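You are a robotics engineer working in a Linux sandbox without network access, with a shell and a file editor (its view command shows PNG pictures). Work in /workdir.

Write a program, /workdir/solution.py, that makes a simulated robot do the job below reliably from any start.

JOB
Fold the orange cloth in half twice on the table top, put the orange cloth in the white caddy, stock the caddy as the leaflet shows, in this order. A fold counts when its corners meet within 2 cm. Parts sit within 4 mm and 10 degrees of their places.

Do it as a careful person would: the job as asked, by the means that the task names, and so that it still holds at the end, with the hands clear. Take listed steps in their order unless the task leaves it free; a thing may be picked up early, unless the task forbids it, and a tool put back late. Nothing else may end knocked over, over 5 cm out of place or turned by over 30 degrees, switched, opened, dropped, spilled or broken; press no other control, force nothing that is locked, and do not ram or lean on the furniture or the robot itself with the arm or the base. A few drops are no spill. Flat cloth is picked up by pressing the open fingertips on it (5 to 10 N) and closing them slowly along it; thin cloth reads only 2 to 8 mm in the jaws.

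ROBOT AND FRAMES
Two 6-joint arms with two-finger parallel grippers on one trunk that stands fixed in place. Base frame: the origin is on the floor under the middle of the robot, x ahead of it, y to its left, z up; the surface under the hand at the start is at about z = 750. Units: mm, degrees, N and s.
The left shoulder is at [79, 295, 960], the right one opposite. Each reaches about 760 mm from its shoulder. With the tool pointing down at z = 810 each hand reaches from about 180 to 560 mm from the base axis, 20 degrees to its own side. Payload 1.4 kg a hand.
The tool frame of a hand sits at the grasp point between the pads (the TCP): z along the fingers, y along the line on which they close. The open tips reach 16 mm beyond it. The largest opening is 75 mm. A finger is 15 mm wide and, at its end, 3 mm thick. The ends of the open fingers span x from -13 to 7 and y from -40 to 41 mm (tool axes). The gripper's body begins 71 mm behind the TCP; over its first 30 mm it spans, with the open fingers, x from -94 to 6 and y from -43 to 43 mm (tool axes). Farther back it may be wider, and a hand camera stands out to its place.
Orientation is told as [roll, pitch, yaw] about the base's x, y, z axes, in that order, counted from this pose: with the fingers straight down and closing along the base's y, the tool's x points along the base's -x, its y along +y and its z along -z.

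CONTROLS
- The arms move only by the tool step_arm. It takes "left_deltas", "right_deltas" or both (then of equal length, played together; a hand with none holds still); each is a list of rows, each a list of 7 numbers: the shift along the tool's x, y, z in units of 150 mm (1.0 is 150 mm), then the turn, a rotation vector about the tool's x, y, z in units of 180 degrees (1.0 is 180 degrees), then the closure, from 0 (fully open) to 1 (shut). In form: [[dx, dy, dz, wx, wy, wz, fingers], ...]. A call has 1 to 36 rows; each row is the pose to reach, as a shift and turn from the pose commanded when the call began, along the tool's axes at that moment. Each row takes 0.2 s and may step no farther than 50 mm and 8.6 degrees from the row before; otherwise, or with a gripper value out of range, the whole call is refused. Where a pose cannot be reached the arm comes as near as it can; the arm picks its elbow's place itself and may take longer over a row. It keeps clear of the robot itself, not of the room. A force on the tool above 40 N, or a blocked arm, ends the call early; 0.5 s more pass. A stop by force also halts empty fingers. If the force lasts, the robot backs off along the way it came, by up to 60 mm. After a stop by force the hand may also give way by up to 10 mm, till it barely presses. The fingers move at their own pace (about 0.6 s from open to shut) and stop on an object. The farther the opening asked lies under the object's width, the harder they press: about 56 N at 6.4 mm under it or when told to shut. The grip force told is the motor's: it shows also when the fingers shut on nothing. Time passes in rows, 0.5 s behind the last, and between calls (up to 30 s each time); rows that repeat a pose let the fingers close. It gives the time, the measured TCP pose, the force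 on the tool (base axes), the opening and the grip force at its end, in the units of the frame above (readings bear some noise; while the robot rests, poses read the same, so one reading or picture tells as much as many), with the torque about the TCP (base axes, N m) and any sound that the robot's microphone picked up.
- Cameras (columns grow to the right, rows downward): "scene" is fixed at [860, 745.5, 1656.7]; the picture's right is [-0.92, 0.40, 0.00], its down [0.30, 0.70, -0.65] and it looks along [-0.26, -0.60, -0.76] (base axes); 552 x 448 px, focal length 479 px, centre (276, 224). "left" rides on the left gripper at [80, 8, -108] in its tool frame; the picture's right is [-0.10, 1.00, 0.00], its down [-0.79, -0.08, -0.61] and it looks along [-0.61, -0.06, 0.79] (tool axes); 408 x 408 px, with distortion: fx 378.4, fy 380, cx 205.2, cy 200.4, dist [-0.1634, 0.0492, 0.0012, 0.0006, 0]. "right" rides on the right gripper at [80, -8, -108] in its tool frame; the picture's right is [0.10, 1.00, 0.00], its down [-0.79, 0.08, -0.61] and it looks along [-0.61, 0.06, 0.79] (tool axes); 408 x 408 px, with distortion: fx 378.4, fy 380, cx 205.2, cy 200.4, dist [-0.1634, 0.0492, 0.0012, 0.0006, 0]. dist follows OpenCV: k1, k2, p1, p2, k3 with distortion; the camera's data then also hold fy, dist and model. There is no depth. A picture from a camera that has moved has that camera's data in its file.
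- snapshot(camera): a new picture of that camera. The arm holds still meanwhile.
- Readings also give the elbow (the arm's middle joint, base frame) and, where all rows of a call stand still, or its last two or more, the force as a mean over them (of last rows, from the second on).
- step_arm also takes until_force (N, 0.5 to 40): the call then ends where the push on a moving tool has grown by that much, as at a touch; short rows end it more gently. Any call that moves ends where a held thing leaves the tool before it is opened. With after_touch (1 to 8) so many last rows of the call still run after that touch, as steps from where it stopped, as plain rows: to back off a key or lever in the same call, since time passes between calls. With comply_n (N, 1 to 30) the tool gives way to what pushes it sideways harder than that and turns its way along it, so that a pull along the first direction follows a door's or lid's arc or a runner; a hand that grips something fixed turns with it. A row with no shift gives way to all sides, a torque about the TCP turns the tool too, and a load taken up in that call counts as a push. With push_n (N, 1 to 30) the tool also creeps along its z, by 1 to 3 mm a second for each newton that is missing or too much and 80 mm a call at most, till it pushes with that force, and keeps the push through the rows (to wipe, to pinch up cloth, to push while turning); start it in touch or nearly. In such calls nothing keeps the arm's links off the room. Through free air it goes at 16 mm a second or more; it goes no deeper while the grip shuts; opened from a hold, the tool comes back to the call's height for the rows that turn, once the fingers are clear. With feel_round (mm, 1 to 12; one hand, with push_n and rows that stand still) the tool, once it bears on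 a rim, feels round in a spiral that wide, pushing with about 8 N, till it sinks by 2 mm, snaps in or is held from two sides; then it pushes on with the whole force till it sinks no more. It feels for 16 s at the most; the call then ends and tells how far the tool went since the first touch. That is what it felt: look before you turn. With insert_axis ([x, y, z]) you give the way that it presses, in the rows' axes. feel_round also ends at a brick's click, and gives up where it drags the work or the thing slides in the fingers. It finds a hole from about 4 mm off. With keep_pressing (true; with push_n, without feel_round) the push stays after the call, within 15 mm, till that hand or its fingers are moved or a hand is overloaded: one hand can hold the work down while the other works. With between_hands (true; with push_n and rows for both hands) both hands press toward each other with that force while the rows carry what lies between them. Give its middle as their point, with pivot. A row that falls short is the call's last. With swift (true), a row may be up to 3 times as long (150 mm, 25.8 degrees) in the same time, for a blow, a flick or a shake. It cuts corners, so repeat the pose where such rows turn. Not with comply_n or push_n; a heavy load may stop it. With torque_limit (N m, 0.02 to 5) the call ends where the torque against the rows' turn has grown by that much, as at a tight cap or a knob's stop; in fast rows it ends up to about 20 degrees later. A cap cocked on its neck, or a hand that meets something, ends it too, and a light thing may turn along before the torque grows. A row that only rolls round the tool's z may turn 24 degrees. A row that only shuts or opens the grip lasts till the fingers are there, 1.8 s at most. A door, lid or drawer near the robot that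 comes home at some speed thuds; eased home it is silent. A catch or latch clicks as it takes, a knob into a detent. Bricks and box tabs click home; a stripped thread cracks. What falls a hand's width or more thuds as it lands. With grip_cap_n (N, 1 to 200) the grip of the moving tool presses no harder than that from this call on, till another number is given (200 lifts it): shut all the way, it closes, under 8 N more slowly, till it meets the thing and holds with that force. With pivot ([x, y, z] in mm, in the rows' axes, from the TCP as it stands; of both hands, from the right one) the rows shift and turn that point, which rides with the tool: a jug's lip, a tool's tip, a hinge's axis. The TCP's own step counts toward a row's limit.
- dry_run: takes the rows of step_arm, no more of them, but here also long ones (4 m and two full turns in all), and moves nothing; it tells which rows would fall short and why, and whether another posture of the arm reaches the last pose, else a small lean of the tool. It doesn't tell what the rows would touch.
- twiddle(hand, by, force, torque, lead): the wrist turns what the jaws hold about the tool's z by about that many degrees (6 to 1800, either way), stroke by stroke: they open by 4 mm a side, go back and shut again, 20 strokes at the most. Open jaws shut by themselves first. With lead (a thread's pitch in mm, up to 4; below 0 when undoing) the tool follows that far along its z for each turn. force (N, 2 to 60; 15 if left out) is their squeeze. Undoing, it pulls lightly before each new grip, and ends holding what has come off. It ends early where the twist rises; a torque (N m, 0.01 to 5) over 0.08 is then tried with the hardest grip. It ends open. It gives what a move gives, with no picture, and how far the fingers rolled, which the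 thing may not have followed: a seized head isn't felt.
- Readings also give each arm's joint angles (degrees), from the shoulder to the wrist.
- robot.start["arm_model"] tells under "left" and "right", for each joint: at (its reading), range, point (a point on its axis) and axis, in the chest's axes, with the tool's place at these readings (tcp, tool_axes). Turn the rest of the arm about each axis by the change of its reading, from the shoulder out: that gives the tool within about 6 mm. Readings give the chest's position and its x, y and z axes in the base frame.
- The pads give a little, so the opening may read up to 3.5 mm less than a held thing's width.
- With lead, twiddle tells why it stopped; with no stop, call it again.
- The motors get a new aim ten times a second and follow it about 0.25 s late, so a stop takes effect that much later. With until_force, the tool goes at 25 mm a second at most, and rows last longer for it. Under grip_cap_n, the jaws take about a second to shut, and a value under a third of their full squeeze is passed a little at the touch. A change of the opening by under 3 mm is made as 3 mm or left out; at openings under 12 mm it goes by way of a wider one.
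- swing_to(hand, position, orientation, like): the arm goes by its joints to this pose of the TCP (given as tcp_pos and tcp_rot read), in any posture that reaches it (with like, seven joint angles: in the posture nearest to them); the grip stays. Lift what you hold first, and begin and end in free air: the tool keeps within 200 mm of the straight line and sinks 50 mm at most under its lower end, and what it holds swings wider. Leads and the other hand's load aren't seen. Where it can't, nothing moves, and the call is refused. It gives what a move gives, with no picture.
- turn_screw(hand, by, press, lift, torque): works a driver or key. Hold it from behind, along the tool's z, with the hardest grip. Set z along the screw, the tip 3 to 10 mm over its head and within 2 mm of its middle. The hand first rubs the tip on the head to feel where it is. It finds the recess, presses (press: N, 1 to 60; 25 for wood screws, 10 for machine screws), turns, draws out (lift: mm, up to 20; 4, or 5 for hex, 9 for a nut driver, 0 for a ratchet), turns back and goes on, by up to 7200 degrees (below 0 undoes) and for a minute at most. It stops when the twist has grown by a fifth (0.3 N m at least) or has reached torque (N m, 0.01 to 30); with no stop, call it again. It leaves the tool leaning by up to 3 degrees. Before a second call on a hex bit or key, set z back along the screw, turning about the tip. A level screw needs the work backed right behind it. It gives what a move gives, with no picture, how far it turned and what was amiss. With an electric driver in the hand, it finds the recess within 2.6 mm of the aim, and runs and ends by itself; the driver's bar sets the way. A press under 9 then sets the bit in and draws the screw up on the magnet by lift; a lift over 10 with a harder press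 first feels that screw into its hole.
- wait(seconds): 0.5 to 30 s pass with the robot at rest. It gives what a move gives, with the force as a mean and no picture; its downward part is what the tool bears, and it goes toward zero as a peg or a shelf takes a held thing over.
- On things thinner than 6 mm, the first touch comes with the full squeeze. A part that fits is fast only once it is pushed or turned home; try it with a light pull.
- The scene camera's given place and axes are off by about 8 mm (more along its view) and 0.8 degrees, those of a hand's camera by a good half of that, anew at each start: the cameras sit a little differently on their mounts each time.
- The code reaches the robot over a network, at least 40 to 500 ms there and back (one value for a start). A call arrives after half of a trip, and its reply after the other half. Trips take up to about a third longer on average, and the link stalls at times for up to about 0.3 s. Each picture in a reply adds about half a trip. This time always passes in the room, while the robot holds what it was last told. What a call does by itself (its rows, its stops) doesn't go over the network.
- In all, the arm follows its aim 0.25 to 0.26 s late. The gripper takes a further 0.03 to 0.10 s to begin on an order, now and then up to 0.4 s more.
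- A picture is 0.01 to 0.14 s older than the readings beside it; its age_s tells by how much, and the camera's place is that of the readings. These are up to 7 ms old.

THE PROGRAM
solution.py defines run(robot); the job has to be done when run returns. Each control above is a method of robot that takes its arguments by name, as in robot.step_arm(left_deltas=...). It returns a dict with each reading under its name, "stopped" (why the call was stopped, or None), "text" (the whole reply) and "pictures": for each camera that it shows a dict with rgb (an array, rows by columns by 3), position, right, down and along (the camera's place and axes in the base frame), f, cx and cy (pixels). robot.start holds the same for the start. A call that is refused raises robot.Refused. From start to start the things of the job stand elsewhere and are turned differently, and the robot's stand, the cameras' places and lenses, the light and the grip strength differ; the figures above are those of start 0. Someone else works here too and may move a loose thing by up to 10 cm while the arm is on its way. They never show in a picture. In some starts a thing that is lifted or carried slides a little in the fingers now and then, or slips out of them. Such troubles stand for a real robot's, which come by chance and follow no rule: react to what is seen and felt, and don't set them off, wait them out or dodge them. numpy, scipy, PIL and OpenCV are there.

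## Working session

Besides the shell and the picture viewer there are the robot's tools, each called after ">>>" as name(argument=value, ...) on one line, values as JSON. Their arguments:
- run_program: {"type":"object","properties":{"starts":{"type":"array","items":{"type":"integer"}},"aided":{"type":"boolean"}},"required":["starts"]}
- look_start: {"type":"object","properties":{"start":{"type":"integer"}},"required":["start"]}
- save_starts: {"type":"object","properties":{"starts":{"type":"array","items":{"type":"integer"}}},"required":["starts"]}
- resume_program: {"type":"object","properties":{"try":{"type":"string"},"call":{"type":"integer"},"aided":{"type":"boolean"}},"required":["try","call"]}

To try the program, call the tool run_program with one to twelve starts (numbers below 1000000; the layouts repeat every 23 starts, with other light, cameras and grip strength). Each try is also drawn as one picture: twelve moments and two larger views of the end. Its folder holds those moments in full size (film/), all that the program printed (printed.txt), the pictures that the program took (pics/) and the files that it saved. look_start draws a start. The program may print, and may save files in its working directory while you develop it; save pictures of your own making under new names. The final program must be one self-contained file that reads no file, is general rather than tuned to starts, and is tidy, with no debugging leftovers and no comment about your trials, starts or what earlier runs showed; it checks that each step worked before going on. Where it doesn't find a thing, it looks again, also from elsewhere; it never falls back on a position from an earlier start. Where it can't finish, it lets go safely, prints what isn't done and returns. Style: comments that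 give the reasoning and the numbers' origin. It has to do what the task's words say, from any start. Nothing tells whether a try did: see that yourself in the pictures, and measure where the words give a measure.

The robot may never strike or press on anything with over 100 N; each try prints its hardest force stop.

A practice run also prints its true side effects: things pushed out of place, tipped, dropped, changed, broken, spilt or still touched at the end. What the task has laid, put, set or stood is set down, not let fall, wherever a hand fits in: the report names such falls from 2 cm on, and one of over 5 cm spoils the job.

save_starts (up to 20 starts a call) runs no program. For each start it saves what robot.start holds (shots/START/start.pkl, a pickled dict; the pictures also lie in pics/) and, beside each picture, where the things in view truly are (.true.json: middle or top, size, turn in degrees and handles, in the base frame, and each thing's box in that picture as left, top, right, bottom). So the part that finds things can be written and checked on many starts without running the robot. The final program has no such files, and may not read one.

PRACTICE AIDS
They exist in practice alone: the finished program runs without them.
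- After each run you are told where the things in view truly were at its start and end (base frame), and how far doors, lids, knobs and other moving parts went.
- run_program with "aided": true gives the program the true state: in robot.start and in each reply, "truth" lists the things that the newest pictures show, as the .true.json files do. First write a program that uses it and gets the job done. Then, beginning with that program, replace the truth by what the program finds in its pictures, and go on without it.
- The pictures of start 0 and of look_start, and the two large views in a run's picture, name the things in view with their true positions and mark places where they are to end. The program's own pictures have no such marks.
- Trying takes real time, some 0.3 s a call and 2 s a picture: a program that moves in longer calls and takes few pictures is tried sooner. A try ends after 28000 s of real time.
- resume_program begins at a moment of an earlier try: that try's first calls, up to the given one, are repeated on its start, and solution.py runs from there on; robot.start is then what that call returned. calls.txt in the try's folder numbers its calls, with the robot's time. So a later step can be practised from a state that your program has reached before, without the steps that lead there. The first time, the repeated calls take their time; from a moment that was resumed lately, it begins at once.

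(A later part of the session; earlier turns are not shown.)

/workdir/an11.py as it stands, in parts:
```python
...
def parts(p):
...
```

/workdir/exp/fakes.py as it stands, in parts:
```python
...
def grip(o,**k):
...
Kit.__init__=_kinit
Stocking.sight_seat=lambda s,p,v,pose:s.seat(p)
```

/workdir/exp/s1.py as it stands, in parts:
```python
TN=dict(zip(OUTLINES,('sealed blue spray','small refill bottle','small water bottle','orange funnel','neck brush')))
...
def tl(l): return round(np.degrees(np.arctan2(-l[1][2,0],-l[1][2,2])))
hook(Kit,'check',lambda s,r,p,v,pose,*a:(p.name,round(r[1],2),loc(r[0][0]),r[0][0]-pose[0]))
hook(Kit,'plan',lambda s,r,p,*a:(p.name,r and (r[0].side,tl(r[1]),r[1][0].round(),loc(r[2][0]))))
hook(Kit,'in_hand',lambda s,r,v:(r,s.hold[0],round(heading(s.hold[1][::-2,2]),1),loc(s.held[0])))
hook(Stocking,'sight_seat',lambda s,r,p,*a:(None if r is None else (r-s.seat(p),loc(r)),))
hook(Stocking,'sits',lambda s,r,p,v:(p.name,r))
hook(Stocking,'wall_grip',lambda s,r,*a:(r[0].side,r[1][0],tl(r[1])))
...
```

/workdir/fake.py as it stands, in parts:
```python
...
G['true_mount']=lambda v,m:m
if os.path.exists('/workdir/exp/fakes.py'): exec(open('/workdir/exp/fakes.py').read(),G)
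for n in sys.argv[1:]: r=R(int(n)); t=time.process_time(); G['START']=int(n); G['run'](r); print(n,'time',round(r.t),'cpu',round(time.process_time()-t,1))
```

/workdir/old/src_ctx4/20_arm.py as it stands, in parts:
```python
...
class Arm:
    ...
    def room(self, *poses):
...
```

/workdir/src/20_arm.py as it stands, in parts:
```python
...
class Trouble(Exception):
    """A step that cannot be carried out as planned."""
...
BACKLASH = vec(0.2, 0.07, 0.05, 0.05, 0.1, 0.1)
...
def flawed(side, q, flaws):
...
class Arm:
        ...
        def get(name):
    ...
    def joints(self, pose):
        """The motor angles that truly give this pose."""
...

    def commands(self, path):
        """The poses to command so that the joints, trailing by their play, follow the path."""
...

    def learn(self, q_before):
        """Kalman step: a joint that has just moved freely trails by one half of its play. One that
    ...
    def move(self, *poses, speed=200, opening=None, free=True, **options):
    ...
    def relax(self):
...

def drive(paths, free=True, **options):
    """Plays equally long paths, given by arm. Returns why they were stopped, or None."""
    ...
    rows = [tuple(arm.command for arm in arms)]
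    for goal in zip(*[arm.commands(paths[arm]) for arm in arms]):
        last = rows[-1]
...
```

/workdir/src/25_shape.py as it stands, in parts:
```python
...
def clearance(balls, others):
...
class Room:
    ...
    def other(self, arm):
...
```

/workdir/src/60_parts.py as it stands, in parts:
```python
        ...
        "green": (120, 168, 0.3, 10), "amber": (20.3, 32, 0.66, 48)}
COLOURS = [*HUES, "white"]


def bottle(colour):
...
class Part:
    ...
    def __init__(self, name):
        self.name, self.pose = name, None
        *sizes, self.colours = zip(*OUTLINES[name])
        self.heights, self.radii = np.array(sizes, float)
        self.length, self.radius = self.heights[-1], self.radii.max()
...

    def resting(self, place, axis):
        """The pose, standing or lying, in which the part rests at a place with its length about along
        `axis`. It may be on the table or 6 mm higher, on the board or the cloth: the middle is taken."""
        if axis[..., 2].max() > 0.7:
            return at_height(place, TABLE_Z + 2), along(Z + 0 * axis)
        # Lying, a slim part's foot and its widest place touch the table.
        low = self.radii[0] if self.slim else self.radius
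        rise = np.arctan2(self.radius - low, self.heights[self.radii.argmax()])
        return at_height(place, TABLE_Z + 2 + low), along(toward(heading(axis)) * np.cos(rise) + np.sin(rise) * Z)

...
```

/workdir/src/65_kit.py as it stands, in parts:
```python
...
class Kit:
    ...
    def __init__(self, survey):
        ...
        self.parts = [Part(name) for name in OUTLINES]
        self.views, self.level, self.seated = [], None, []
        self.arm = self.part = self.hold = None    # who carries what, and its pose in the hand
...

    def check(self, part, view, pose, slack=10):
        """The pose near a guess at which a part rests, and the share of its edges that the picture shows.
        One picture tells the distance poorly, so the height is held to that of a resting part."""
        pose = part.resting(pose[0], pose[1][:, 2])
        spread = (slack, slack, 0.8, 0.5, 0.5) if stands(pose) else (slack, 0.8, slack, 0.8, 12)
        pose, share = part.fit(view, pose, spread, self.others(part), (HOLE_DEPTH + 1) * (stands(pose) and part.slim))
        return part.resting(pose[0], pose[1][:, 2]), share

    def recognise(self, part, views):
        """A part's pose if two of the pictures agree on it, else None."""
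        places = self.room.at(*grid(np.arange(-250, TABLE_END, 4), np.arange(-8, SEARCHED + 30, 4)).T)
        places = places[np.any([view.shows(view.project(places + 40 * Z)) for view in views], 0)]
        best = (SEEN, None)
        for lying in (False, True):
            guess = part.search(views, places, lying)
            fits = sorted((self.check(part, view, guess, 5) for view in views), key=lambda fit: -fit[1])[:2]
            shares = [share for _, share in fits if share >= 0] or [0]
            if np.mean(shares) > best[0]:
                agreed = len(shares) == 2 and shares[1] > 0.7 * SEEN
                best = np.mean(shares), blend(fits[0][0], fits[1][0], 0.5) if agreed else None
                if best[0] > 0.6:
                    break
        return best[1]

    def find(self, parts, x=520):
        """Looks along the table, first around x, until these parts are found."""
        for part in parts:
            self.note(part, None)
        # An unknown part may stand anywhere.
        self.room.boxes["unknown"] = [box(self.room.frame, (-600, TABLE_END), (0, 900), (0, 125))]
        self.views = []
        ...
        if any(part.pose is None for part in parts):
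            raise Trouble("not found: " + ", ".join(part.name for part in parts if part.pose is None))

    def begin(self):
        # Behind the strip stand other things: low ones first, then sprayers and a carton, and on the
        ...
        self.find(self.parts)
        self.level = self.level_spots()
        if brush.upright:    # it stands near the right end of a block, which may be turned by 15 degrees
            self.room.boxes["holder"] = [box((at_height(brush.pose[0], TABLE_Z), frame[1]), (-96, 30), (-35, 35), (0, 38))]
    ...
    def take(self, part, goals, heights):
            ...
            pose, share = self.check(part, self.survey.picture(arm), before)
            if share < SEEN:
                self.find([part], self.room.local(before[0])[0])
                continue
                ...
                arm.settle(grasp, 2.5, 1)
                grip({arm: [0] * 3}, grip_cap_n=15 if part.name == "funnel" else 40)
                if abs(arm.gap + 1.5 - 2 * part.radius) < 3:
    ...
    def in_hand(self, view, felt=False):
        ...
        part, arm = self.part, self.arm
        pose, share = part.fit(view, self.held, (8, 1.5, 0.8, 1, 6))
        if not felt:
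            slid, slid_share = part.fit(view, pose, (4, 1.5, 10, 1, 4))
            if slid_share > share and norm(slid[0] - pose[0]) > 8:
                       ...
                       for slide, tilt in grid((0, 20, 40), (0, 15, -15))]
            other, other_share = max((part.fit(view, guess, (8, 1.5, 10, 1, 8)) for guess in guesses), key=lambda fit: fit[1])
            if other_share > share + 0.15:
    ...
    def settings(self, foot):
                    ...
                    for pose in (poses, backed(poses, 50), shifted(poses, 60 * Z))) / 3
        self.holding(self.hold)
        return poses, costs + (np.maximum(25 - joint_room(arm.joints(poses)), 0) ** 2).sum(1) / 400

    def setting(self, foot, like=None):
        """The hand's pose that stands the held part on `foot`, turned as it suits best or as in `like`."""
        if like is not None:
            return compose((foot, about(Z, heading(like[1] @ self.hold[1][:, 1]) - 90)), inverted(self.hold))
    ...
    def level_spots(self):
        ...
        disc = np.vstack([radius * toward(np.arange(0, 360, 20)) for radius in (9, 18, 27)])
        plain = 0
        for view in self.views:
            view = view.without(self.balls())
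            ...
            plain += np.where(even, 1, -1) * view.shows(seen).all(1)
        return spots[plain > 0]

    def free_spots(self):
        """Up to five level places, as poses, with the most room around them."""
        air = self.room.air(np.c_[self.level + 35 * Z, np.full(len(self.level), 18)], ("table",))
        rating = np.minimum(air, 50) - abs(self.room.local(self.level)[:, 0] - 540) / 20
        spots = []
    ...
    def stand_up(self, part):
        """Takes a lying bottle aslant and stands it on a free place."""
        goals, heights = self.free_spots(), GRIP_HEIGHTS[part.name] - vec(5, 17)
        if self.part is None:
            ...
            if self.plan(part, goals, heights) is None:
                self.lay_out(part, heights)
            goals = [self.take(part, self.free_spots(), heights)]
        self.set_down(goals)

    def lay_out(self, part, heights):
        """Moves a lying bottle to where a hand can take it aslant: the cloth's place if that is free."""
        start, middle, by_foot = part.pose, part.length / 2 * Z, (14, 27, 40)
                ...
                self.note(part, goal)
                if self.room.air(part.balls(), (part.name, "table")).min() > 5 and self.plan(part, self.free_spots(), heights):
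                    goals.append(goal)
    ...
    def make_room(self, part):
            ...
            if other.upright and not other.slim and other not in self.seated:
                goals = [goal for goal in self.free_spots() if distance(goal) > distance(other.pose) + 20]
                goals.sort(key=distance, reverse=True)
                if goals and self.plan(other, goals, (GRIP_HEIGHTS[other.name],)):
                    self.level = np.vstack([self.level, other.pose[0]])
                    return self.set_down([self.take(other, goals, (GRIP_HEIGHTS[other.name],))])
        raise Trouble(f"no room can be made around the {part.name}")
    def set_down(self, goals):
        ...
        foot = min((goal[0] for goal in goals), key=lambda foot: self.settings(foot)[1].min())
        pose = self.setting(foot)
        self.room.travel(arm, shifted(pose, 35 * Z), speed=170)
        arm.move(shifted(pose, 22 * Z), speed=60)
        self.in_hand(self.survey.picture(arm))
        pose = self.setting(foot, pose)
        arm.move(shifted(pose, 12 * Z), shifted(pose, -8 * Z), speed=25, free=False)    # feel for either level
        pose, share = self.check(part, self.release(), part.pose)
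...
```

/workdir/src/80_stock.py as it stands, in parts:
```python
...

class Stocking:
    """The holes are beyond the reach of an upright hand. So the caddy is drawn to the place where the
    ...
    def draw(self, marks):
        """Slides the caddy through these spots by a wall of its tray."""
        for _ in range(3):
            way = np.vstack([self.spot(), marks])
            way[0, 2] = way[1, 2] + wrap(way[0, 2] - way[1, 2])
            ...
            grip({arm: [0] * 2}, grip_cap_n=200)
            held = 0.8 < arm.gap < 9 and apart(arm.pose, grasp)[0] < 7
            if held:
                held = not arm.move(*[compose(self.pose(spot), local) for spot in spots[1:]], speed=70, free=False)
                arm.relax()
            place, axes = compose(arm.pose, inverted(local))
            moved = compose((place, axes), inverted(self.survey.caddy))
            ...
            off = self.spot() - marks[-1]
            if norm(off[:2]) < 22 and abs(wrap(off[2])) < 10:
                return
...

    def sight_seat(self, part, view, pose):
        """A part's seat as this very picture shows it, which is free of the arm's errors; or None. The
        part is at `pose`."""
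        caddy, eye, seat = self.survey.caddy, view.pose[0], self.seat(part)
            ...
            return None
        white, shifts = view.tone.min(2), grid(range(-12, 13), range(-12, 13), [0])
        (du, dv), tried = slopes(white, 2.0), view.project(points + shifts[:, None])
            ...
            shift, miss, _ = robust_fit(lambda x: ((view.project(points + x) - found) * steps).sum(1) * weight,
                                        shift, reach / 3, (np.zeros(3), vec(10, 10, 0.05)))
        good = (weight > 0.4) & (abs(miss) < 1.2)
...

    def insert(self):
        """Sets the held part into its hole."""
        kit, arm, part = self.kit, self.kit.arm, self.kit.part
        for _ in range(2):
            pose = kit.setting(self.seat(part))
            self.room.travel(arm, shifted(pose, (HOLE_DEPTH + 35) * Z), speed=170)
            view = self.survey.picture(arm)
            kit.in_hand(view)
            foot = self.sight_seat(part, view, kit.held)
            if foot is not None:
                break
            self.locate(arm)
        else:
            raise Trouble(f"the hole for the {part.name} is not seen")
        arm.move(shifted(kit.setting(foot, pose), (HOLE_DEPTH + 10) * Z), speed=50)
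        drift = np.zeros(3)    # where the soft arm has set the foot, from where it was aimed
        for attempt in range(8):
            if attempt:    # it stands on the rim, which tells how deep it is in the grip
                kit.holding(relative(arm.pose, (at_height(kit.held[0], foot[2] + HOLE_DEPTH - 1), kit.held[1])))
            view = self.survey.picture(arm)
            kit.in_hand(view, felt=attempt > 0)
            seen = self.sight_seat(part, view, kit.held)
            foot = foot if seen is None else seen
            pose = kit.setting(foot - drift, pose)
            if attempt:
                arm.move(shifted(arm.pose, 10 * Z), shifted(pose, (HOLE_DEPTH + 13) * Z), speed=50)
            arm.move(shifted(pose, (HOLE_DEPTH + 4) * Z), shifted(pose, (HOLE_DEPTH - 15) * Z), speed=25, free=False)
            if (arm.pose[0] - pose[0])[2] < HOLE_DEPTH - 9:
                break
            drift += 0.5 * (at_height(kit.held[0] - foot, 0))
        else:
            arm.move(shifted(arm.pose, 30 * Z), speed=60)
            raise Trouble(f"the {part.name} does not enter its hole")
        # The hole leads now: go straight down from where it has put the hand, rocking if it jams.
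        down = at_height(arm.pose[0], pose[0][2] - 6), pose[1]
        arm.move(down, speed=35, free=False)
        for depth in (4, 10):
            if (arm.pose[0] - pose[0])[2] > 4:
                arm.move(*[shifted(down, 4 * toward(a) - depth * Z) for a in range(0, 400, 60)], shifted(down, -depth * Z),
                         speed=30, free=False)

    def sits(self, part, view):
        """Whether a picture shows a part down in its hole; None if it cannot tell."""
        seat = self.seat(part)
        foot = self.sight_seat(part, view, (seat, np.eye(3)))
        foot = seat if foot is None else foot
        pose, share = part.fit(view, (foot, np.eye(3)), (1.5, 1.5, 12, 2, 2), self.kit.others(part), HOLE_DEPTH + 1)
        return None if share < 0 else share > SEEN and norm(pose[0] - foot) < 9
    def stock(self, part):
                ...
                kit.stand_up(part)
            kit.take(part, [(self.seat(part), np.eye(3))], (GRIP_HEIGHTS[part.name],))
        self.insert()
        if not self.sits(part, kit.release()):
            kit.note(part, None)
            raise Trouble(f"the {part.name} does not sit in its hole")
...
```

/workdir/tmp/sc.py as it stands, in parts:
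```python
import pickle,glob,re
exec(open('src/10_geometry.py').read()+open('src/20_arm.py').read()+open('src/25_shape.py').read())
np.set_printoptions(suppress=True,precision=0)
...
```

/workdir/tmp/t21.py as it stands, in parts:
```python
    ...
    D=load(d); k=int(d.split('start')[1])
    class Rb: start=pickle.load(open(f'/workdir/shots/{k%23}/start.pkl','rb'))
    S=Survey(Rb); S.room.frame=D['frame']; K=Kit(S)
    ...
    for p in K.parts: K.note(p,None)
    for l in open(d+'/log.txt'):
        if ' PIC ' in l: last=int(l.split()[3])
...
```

```bash
cd /workdir; cat > tmp/e.py <<'E'
from ed import *
# arm: clip at the limits, onward moves
between('src/20_arm.py','    def commands(','    def learn(','''    def commands(self, path, onward=False):
        """The poses to command so that the joints, trailing by their play, follow the path. If it goes
        `onward` the way the joints have come, they keep their present trail, which is more exact."""
        middle, half = self.play.T
        trail = inverse(self.side, self.command) - self.q
        self.lead = np.clip((trail - middle) / half, -1, 1)
        before, aims = self.q - BACKLASH * self.lead, []
        for pose, q in zip(path, np.clip(self.joints(stacked(path)), JOINT_LOW - 2, JOINT_HIGH + 1)):
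            if apart(flawed(self.side, q, self.flaws), pose)[0] > 30:
                raise Trouble(f"the {self.side} arm cannot reach {pose[0].round()}")
            if not onward:
                self.lead = np.clip(self.lead + (q - before) / 0.1, -1, 1)
                trail = middle + self.lead * half
            aims.append(q + trail + self.lead * BACKLASH)
            before = q
        return list(zip(*forward(self.side, np.array(aims))))

''')
edit('src/20_arm.py',("def drive(paths, free=True, **options):","def drive(paths, free=True, onward=False, **options):"),
 ("arm.commands(paths[arm])","arm.commands(paths[arm], onward)"))
edit('src/60_parts.py',('''    def resting(self, place, axis):
        """The pose, standing or lying, in which the part rests at a place with its length about along
        `axis`. It may be on the table or 6 mm higher, on the board or the cloth: the middle is taken."""
        if axis[..., 2].max() > 0.7:
            return at_height(place, TABLE_Z + 2), along(Z + 0 * axis)
''','''    def resting(self, place, axis):
        """The pose, standing or lying, in which the part rests at a place with its length about along `axis`."""
        if axis[..., 2].max() > 0.7:
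            return at_height(place, TABLE_Z + self.level), along(Z + 0 * axis)
'''),("TABLE_Z + 2 + low","TABLE_Z + self.level + low"),
("        self.name, self.pose = name, None\n","        self.name, self.pose = name, None\n        self.level = BOARD / 2    # the height of what it rests on\n"),
("COLOURS = [*HUES, \"white\"]\n","COLOURS = [*HUES, \"white\"]\nBOARD = 6.0    # the height of the grey board on which most parts stand\n"))
between('src/65_kit.py','    def check(','    def recognise(','''    def check(self, part, view, pose, slack=10):
        """The pose near a guess at which a part rests, and the share of its edges that the picture shows."""
        pose = part.resting(pose[0], pose[1][:, 2])
        spread = (slack, slack, 3, 0.5, 0.5) if stands(pose) else (slack, 3, slack, 0.8, 12)
        pose, share = part.fit(view, pose, spread, self.others(part), (HOLE_DEPTH + 1) * (stands(pose) and part.slim))
        if share > SEEN:
            self.see_level(part, view, pose)
        # One picture tells the distance poorly: the part is where the sight meets its resting height.
        rest, sight = part.resting(pose[0], pose[1][:, 2]), unit(carried(pose, part.length / 2 * Z) - view.pose[0])
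        return shifted(rest, at_height(sight, 0) * (rest[0] - pose[0])[2] / sight[2] * (sight[2] < -0.4)), share

    def see_level(self, part, view, pose):
        """Notes whether a part rests on the brown table, on the cloth or on the grey board."""
        if stands(pose):
            points = pose[0] + (part.radii[0] + 5) * toward(np.arange(0, 360, 15))
        else:
            points = carried(pose, grid(vec(-1, 1) * (part.radius + 4), [0], np.linspace(0, 60, 12)))
        points[:, 2] = TABLE_Z + BOARD / 2
        seen = view.shows(view.project(points)) & (view.pose[0][2] > TABLE_Z + 0.4 * norm(points - view.pose[0]))
        for one, place in [(part, pose), *[(other, other.pose) for other in self.others(part)]]:
            seen &= ~one.covers(points, view.pose[0], place)
        if seen.sum() > 3:
            brown = pick(cv2.GaussianBlur(warmth(view), (0, 0), 1.0), view.project(points[seen]))
            part.level = np.median(np.select([brown < 0.6, brown < 4.2], [BOARD, 0], 3.5))

''')
edit('src/65_kit.py',("""        pose, share = part.fit(view, self.held, (8, 1.5, 0.8, 1, 6))
""","""        others = self.others(part)
        pose, share = part.fit(view, self.held, (8, 1.5, 0.8, 1, 5), others)
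"""),("part.fit(view, pose, (4, 1.5, 10, 1, 4))","part.fit(view, pose, (4, 1.5, 10, 1, 4), others)"),
("""        if share < SEEN:
            guesses""","""        if 0 <= share < SEEN:
            guesses"""),
("max((part.fit(view, guess, (8, 1.5, 10, 1, 8)) for guess in guesses), key=lambda fit: fit[1])","max((part.fit(view, guess, (8, 1.5, 10, 1, 8), others) for guess in guesses),\n                                     key=lambda fit: fit[1])"),
("grip_cap_n=15 if part.name == \"funnel\" else 40","grip_cap_n=45"),
("""        self.holding(self.hold)
        return poses, costs +""","""        self.holding(self.hold)
        # The camera is to see the foot past the other parts.
        eyes = compose(poses, self.survey.mounts[arm.side])[0][:, None]
        sights = np.concatenate(np.broadcast_arrays(foot + HOLE_DEPTH * Z + unit(eyes - foot) * np.arange(20, 120, 10)[:, None], 0), -1)
        costs += 0.7 * (clearance(sights[..., :4], np.vstack([self.balls(), np.zeros(4)])).min(1) < 4)
        return poses, costs +"""),
("self.views, self.level, self.seated = [], None, []","self.views, self.seated = [], []\n        self.level = np.zeros((0, 3))    # places where a bottle can stand"),
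("        self.level = self.level_spots()\n",""),
("""            raise Trouble("not found: " + ", ".join(part.name for part in parts if part.pose is None))
""","""            raise Trouble("not found: " + ", ".join(part.name for part in parts if part.pose is None))
        self.level = np.unique(np.vstack([self.level, self.level_spots()]).round(), axis=0)
"""),
("                    self.level = np.vstack([self.level, other.pose[0]])\n",""),
("""                        self.note(part, None)
                        self.arm, self.part = arm, part
""","""                        if part.upright and not part.slim:
                            self.level = np.vstack([self.level, pose[0]])
                        self.note(part, None)
                        self.arm, self.part = arm, part
"""),
("""        plain = 0
        for view in self.views:""","""        plain, grey = np.zeros((2, len(spots)))
        for view in self.views:"""),
("""        return spots[plain > 0]
""","""            grey += (0.6 - brown.mean(1)) * (even & view.shows(seen).all(1))
        spots[:, 2] = TABLE_Z + BOARD * (grey > 0)
        return spots[plain > 0]
"""),
('''    def free_spots(self):
        """Up to five level places, as poses, with the most room around them."""
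        air = self.room.air(np.c_[self.level + 35 * Z, np.full(len(self.level), 18)], ("table",))
''','''    def free_spots(self, part):
        """Up to five level places for a part, as poses, with the most room around them."""
        air = self.room.air(np.c_[self.level + 35 * Z, np.full(len(self.level), 18)], ("table", part.name))
'''),
("goals, heights = self.free_spots(), GRIP","goals, heights = self.free_spots(part), GRIP"),
("goals = [self.take(part, self.free_spots(), heights)]","goals = [self.take(part, self.free_spots(part), heights)]"),
("self.lay_out(part, heights)","self.lay_out(part, lambda: self.plan(part, self.free_spots(part), heights))"),
('''    def lay_out(self, part, heights):
        """Moves a lying bottle to where a hand can take it aslant: the cloth's place if that is free."""''','''    def lay_out(self, part, suits):
        """Moves a lying part to where a hand can take it aslant, as `suits` tells for the place noted."""'''),
("> 5 and self.plan(part, self.free_spots(), heights):","> 5 and suits():"),
("for goal in self.free_spots() if distance","for goal in self.free_spots(other) if distance"),
("""        pose = self.setting(foot)
        self.room.travel(arm, shifted(pose, 35 * Z), speed=170)
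        arm.move(shifted(pose, 22 * Z), speed=60)""","""        pose, part.level = self.setting(foot), foot[2] - TABLE_Z
        self.room.travel(arm, shifted(pose, 40 * Z), speed=170)
        arm.move(shifted(pose, 25 * Z), speed=60)"""),
("shifted(pose, -8 * Z), speed=25, free=False)    # feel for either level","shifted(pose, -7 * Z), speed=25, free=False)"),
)
edit('src/65_kit.py',("""        sights = np.concatenate(np.broadcast_arrays(foot + HOLE_DEPTH * Z + unit(eyes - foot) * np.arange(20, 120, 10)[:, None], 0), -1)
        costs += 0.7 * (clearance(sights[..., :4], np.vstack([self.balls(), np.zeros(4)])).min(1) < 4)
""","""        sights = (foot + HOLE_DEPTH * Z + unit(eyes - foot) * np.arange(20, 120, 10)[:, None]) @ np.eye(3, 4)
        costs += 0.7 * (clearance(sights, np.vstack([self.balls(), np.zeros(4)])).min(1) < 4)
"""))
between('src/80_stock.py','    def insert(','    def sits(','''    def insert(self):
        """Sets the held part into its hole. Returns where the hole was seen."""
        kit, arm, part = self.kit, self.kit.arm, self.kit.part
        for _ in range(2):
            pose = kit.setting(self.seat(part))
            self.room.travel(arm, shifted(pose, (HOLE_DEPTH + 40) * Z), speed=170)
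            view = self.survey.picture(arm)
            kit.in_hand(view)
            foot = self.sight_seat(part, view, kit.held, self.seat(part), 12)
            if foot is not None:
                break
            self.locate(arm)
        else:
            raise Trouble(f"the hole for the {part.name} is not seen")
        arm.move(shifted(kit.setting(foot, pose), (HOLE_DEPTH + 20) * Z), speed=50)
        felt = False
        for _ in range(5):
            view = self.survey.picture(arm)
            kit.in_hand(view, felt)
            seen = self.sight_seat(part, view, kit.held, foot, 4)
            foot = foot if seen is None else seen
            pose = kit.setting(foot, pose)
            self.hover(foot + (HOLE_DEPTH + 7) * Z, pose)
            arm.move(at_height_of(arm.pose, pose, HOLE_DEPTH - 11), speed=25, free=False, onward=True)
            if (arm.pose[0] - pose[0])[2] < HOLE_DEPTH - 6:
                # The hole leads now: go straight down from where it has put the hand, rocking if it jams.
                down = at_height_of(arm.pose, pose, -6)
                arm.move(down, speed=35, free=False, onward=True)
                for depth in (2, 8):
                    if (arm.pose[0] - pose[0])[2] > 4:
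                        arm.move(*[shifted(down, 3 * toward(a) - depth * Z) for a in range(0, 400, 60)],
                                 shifted(down, -depth * Z), speed=30, free=False)
                if (arm.pose[0] - pose[0])[2] < 14:
                    return foot
            if (arm.pose[0] - pose[0])[2] > HOLE_DEPTH - 12:
                # It stands on the rim, which tells how deep it is in the grip.
                kit.holding(relative(arm.pose, (at_height(kit.held[0], foot[2] + HOLE_DEPTH - 1), kit.held[1])))
                felt = True
            arm.move(at_height_of(arm.pose, kit.setting(foot, pose), HOLE_DEPTH + 14), speed=40, free=False)
        raise Trouble(f"the {part.name} does not enter its hole")

    def hover(self, point, pose):
        """Brings the held part's foot from above to a point. The rim's chamfer catches it from 3 mm off,
        and the sticking joints scatter as much, so the hand comes down anew until it is well within."""
        arm, drift = self.kit.arm, np.zeros(3)
        for attempt in range(12):
            aim = self.kit.setting(point - drift, pose)
            arm.move(shifted(aim, 13 * Z), aim, speed=45, free=False)
            miss = self.kit.held[0] - point
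            if norm(miss[:2]) < 1.2 + 0.12 * attempt and miss[2] > -5:
                break
            drift += 0.6 * miss

''')
edit('src/80_stock.py',("""    def sight_seat(self, part, view, pose):
        \"\"\"A part's seat as this very picture shows it, which is free of the arm's errors; or None. The
        part is at `pose`.\"\"\"""","""    def sight_seat(self, part, view, pose, guess, search):
        \"\"\"A part's seat as this very picture shows it, which is free of the arm's errors; or None. It is
        within `search` mm of `guess`, and the part is at `pose`.\"\"\""""),
("grid(range(-12, 13), range(-12, 13), [0])","guess - seat + grid(*[range(-search, search + 1)] * 2, [0])"),
("shift, reach / 3, (np.zeros(3), vec(10, 10, 0.05)))","shift, reach / 3, (guess - seat, vec(search, search, 0.1) / 2))"),
("""    def sits(self, part, view):""","""    def sits(self, part, view, guess):"""),
("""        seat = self.seat(part)
        foot = self.sight_seat(part, view, (seat, np.eye(3)))
        foot = seat if foot is None else foot
""","""        foot = self.sight_seat(part, view, (guess, np.eye(3)), guess, 3)
        foot = guess if foot is None else foot
"""),
("""            kit.take(part, [(self.seat(part), np.eye(3))], (GRIP_HEIGHTS[part.name],))
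        self.insert()
        if not self.sits(part, kit.release()):
""","""            goals, heights = [(self.seat(part), np.eye(3))], (GRIP_HEIGHTS[part.name],)
            if not part.upright and kit.plan(part, goals, heights) is None:
                kit.lay_out(part, lambda: kit.plan(part, goals, heights))
            kit.take(part, goals, heights)
        foot = self.insert()
        if not self.sits(part, kit.release(), foot):
"""),
("""                held = not arm.move(*[compose(self.pose(spot), local) for spot in spots[1:]], speed=70, free=False)
                arm.relax()
""","""                path = [compose(self.pose(spot), local) for spot in spots[1:]]
                if not arm.move(*path, speed=70, free=False):
                    for _ in range(2):    # the soft arm lags behind: pull on by as much
                        arm.move(path[-1], speed=40, free=False, onward=True)
                arm.relax()
"""),
("""            held = 0.8 < arm.gap < 9 and apart(arm.pose, grasp)[0] < 7
            if held:""","""            if 0.8 < arm.gap < 9 and apart(arm.pose, grasp)[0] < 7:"""),
("if norm(off[:2]) < 22 and abs(wrap(off[2])) < 10:","if norm(off[:2]) < 24 + 8 * attempt and abs(wrap(off[2])) < 12:"),
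("        for _ in range(3):\n            way = np.vstack([self.spot(), marks])","        for attempt in range(3):\n            way = np.vstack([self.spot(), marks])"),
("class Stocking:",'''def at_height_of(pose, other, above):
    """A pose moved straight up or down to `above` mm over another."""
    return at_height(pose[0], other[0][2] + above), pose[1]


class Stocking:'''))
edit('exp/fakes.py',("Stocking.sight_seat=lambda s,p,v,pose:s.seat(p)","Stocking.sight_seat=lambda s,p,*a:s.seat(p)"))
edit('exp/s1.py',("lambda s,r,v:(r,s.hold[0]","lambda s,r,v,*a:(r,s.hold[0]"),("lambda s,r,p,v:(p.name,r)","lambda s,r,p,v,*a:(p.name,r)"),("loc(r[0][0]),r[0][0]-pose[0]))","loc(r[0][0]),r[0][0]-pose[0],p.level))"))
E
cd tmp; python e.py; cd ..; ./mk.sh exp/s1.py; cat > tmp/t23.py <<'E'
from pp import *
import re
for d in sorted(glob.glob('/workdir/runs/026_*')):
    D=load(d); k=int(d.split('start')[1])
    class Rb: start=pickle.load(open(f'/workdir/shots/{k%23}/start.pkl','rb'))
    S=Survey(Rb); S.room.frame=D['frame']; K=Kit(S); out=[]
    for l in open(d+'/log.txt'):
        if ' PIC ' in l: last=int(l.split()[3])
        m=re.search(r'## check (spray|refill bottle|water bottle|funnel|brush) (\S+) \[(.*?)\]',l)
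        if m and D['pics'][last]['tag'] not in('begin',) and 'find' not in D['pics'][last]['tag']:
            e=D['pics'][last]; v=e['view']; v.pose=v.first; p=K.parts[list(OUTLINES).index(m[1])]; T=find(e['truth'],TN[p.name]); S.room.frame=e['frame']
            if not T or T['tilt']>20 or norm(vec(*T['centre'])-e['tool'][0])>130 or v.gap<50: continue
            p.level=3; pose,sh=K.check(p,v,(S.room.at(*map(float,m[3].split())),np.eye(3)))
            if last!=globals().get('seen'): out.append(f"{p.name[0]}{float(m[2]):.2f}>{sh:.2f} L{p.level:.0f}/{T['foot_top_z'][0]-750:.0f}")
            seen=last
    print(k,*out[:14],sep='|')
E
cd tmp; python t23.py
```

```text
2323|s0.40>0.43 L6/6|s0.43>0.43 L6/6|s0.14>0.12 L3/4|s0.17>0.15 L3/4|s0.14>0.12 L3/4|s0.17>0.19 L3/4|s0.14>0.14 L3/4|s0.14>0.20 L3/4|s0.14>0.17 L3/4|s0.19>0.18 L3/4|s0.13>0.13 L3/4|s0.18>0.25 L3/4|s0.15>0.15 L3/4|s0.21>0.22 L3/4
2327|r0.62>0.76 L6/6|s0.40>0.41 L3/6|r0.52>0.57 L6/6|w0.55>0.57 L6/6|f0.80>0.75 L6/6|b1.00>1.00 L6/6
2328|r0.12>0.68 L3/0|s0.32>0.33 L6/6|r0.51>0.53 L0/0|w0.58>0.61 L0/0|f0.52>0.45 L6/0|b0.79>0.84 L6/6
2329|s0.50>0.55 L3/0|s0.43>0.41 L0/0|r0.64>0.62 L6/6|w0.54>0.56 L6/6|f0.85>1.00 L6/6
2330|s0.34>0.54 L3/0|s0.36>0.38 L0/0|r0.73>0.69 L6/6|w0.63>0.63 L6/6|f0.68>0.74 L0/6
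2332|s0.42>0.42 L0/0|r0.69>0.68 L6/6|w0.61>0.63 L6/6|f0.42>0.42 L0/0|b0.95>0.95 L6/6
2334
2336|w0.46>0.45 L6/6|s0.40>0.41 L6/6|r0.65>0.69 L6/6|w0.60>0.61 L6/6|f0.68>0.68 L6/6
2337|s0.49>0.52 L6/6|w0.13>0.75 L3/6|s0.49>0.32 L6/6
2338|r0.48>0.63 L6/6|s0.62>0.62 L3/6|w0.73>0.74 L3/6|s0.44>0.47 L6/6|r0.52>0.57 L6/6|w0.61>0.59 L6/6|f0.75>0.75 L6/6|b0.95>1.00 L6/6
2339|r0.44>0.71 L3/6|s0.42>0.42 L3/6|r0.63>0.61 L6/6
2342
```

```bash
cd /workdir; wc -l src/*.py exp/*.py; cat src/00*.py 2>/dev/null | head -50; cat src/10_geometry.py
```

```text
   171 src/10_geometry.py
   210 src/20_arm.py
   175 src/25_shape.py
   150 src/30_view.py
   132 src/40_caddy.py
   253 src/50_survey.py
   218 src/60_parts.py
   377 src/65_kit.py
   232 src/80_stock.py
    26 exp/base0.py
    75 exp/base1.py
    77 exp/c2.py
   115 exp/cl.py
    73 exp/common.py
    52 exp/dbg.py
    20 exp/e1.py
    40 exp/e10.py
    31 exp/e11.py
     5 exp/e12.py
    27 exp/e13.py
    12 exp/e14.py
    21 exp/e2.py
    39 exp/e3.py
    63 exp/e4.py
    72 exp/e5.py
    21 exp/e6.py
    29 exp/e7.py
    36 exp/e8.py
    31 exp/e9.py
    34 exp/fakes.py
    24 exp/o1.py
    36 exp/s1.py
     8 exp/tail.py
     1 exp/v.py
  2886 total
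import copy

import cv2
import numpy as np
from scipy.optimize import least_squares
from scipy.spatial.transform import Rotation

# ------------------------------------------------------------------ geometry

TABLE_Z = 750.0
X, Y, Z = np.eye(3)
FINGERS_DOWN = np.diag([-1.0, 1.0, -1.0])    # the tool's axes at roll = pitch = yaw = 0


def vec(*values):
    return np.array(values, float)


def norm(v):
    return np.linalg.norm(v, axis=-1)


def unit(v):
    return v / (norm(v)[..., None] + 1e-12)


def at_height(p, z):
    return vec(p[0], p[1], z)


def heading(v):
    return np.degrees(np.arctan2(v[..., 1], v[..., 0]))


def toward(deg):
    return about(Z, deg)[..., 0]


def wrap(deg, period=360.0):
    return (deg + period / 2) % period - period / 2


def grid(*ranges):
    """All combinations of the values, one per row."""
    return np.stack(np.meshgrid(*ranges, indexing="ij"), -1).reshape(-1, len(ranges)).astype(float)


def turn(rotvec):
    """Matrices of rotation vectors given in degrees."""
    rotvec = np.radians(np.asarray(rotvec, float))
    if rotvec.ndim == 1:
        return cv2.Rodrigues(rotvec)[0]
    return Rotation.from_rotvec(rotvec.reshape(-1, 3)).as_matrix().reshape(*rotvec.shape, 3)


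def about(axis, deg):
    return turn(np.multiply.outer(deg, axis))


def turn_of(matrix):
    return Rotation.from_matrix(matrix).as_rotvec(degrees=True)


def tool(azimuth, tilt=0.0, roll=0.0):
    """Tool axes with the fingers leaning by `tilt` toward `azimuth`, rolled about their length."""
    return about(Z, azimuth) @ about(-Y, tilt) @ about(Z, roll) @ FINGERS_DOWN


def from_rpy(rpy):
    return Rotation.from_euler("xyz", rpy, degrees=True).as_matrix() @ FINGERS_DOWN


def to_rpy(axes):
    return Rotation.from_matrix(axes @ FINGERS_DOWN).as_euler("xyz", degrees=True)


# A pose is (place, axes). Most functions here also take many poses at once, as a pair of arrays.

def compose(a, b):
    return a[0] + (a[1] @ b[0][..., None])[..., 0], a[1] @ b[1]


def relative(a, b):
    """Pose b as seen from pose a."""
    return (b[0] - a[0]) @ a[1], a[1].T @ b[1]


def inverted(pose):
    return -pose[0] @ pose[1], pose[1].T


def carried(pose, points):
    """Where points are that ride with a pose."""
    return pose[0] + points @ pose[1].T


def shifted(pose, shift):
    return pose[0] + shift, pose[1]


def nudged(pose, change):
    """A pose shifted by change[:3] and turned by change[3:], both in the axes it is told in."""
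    return pose[0] + change[:3], turn(change[3:]) @ pose[1]


def stacked(poses):
    return tuple(map(np.array, zip(*poses)))


def chosen(poses, index):
    return poses[0][index], poses[1][index]


def blend(a, b, share):
    """The pose at `share` of the straight way from pose a to pose b."""
    return a[0] + share * (b[0] - a[0]), a[1] @ turn(share * turn_of(a[1].T @ b[1]))


def apart(a, b):
    """Distance in mm and angle in degrees between two poses."""
    return norm(a[0] - b[0]), np.degrees(np.arccos(np.clip(((a[1] * b[1]).sum() - 1) / 2, -1, 1)))


def jacobian(function, x, step=1e-3):
    here = function(x)
    return here, np.stack([(function(x + step * e) - here) / step for e in np.eye(len(x))], -1)


# The arm in closed form, with the lengths and ranges of robot.start["arm_model"]: a turret, three
# pitch joints in one upright plane, then a swing and a roll of the wrist.
TURRET = {"left": vec(60, 300, 960), "right": vec(60, -300, 960)}
SHOULDER_OUT, UPPER_ARM, FOREARM, WRIST_LINK, FOREARM_BEND = 20.0, 264.0, 252.2, 74.0, 13.76
WRIST_IN_TOOL = vec(-44, 0, -166.3)
# The elbow's lower bound keeps 10 degrees from the stretched arm, where it cannot be steered.
JOINT_LOW = vec(-140, -88, FOREARM_BEND + 10, -88, 2, -118)
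JOINT_HIGH = vec(140, 118, 175, 88, 178, 118)


def links(q):
    """Unit vectors along the upper arm, the forearm and the wrist's link."""
    pitch = np.radians(np.cumsum(q[..., 1:4], -1) - vec(0, FOREARM_BEND, 0))[..., None]
    return np.sin(pitch) * toward(q[..., 0])[..., None, :] + np.cos(pitch) * Z


def forward(side, q):
    wrist = TURRET[side] + SHOULDER_OUT * toward(q[..., 0]) + vec(UPPER_ARM, FOREARM, WRIST_LINK) @ links(q)
    axes = about(Z, q[..., 0]) @ about(Y, q[..., 1:4].sum(-1)) @ about(X, q[..., 4] - 90) @ about(Z, q[..., 5])
    return wrist - axes @ WRIST_IN_TOOL, axes


def inverse(side, pose):
    """Joint angles for a pose, elbow up. Beyond reach, the elbow's angle runs on below its bound."""
    wrist = pose[0] + pose[1] @ WRIST_IN_TOOL - TURRET[side]
    azimuth = heading(wrist)
    m = about(Z, -azimuth) @ pose[1]
    pitch = np.arctan2(m[..., 0, 2], m[..., 2, 2]) % (2 * np.pi)
    out = norm(wrist[..., :2]) - SHOULDER_OUT - WRIST_LINK * np.sin(pitch)
    up = wrist[..., 2] - WRIST_LINK * np.cos(pitch)
    c = (out ** 2 + up ** 2 - UPPER_ARM ** 2 - FOREARM ** 2) / (2 * UPPER_ARM * FOREARM)
    bend = np.where(c < 1, np.arccos(np.clip(c, -1, 1)), 1 - c)
    shoulder = np.arctan2(out, up) - np.arctan2(FOREARM * np.sin(bend), UPPER_ARM + FOREARM * np.cos(bend))
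    shoulder, elbow = np.degrees(shoulder), np.degrees(bend) + FOREARM_BEND
    swing = 90 - np.degrees(np.arcsin(np.clip(m[..., 1, 2], -1, 1)))
    roll = np.degrees(np.arctan2(m[..., 1, 0], m[..., 1, 1]))
    return np.stack([azimuth, shoulder, elbow, np.degrees(pitch) - shoulder - elbow, swing, roll], -1)


def joint_room(q):
    """Degrees left to each joint's nearer limit."""
    return np.minimum(q - JOINT_LOW, JOINT_HIGH - q)
```

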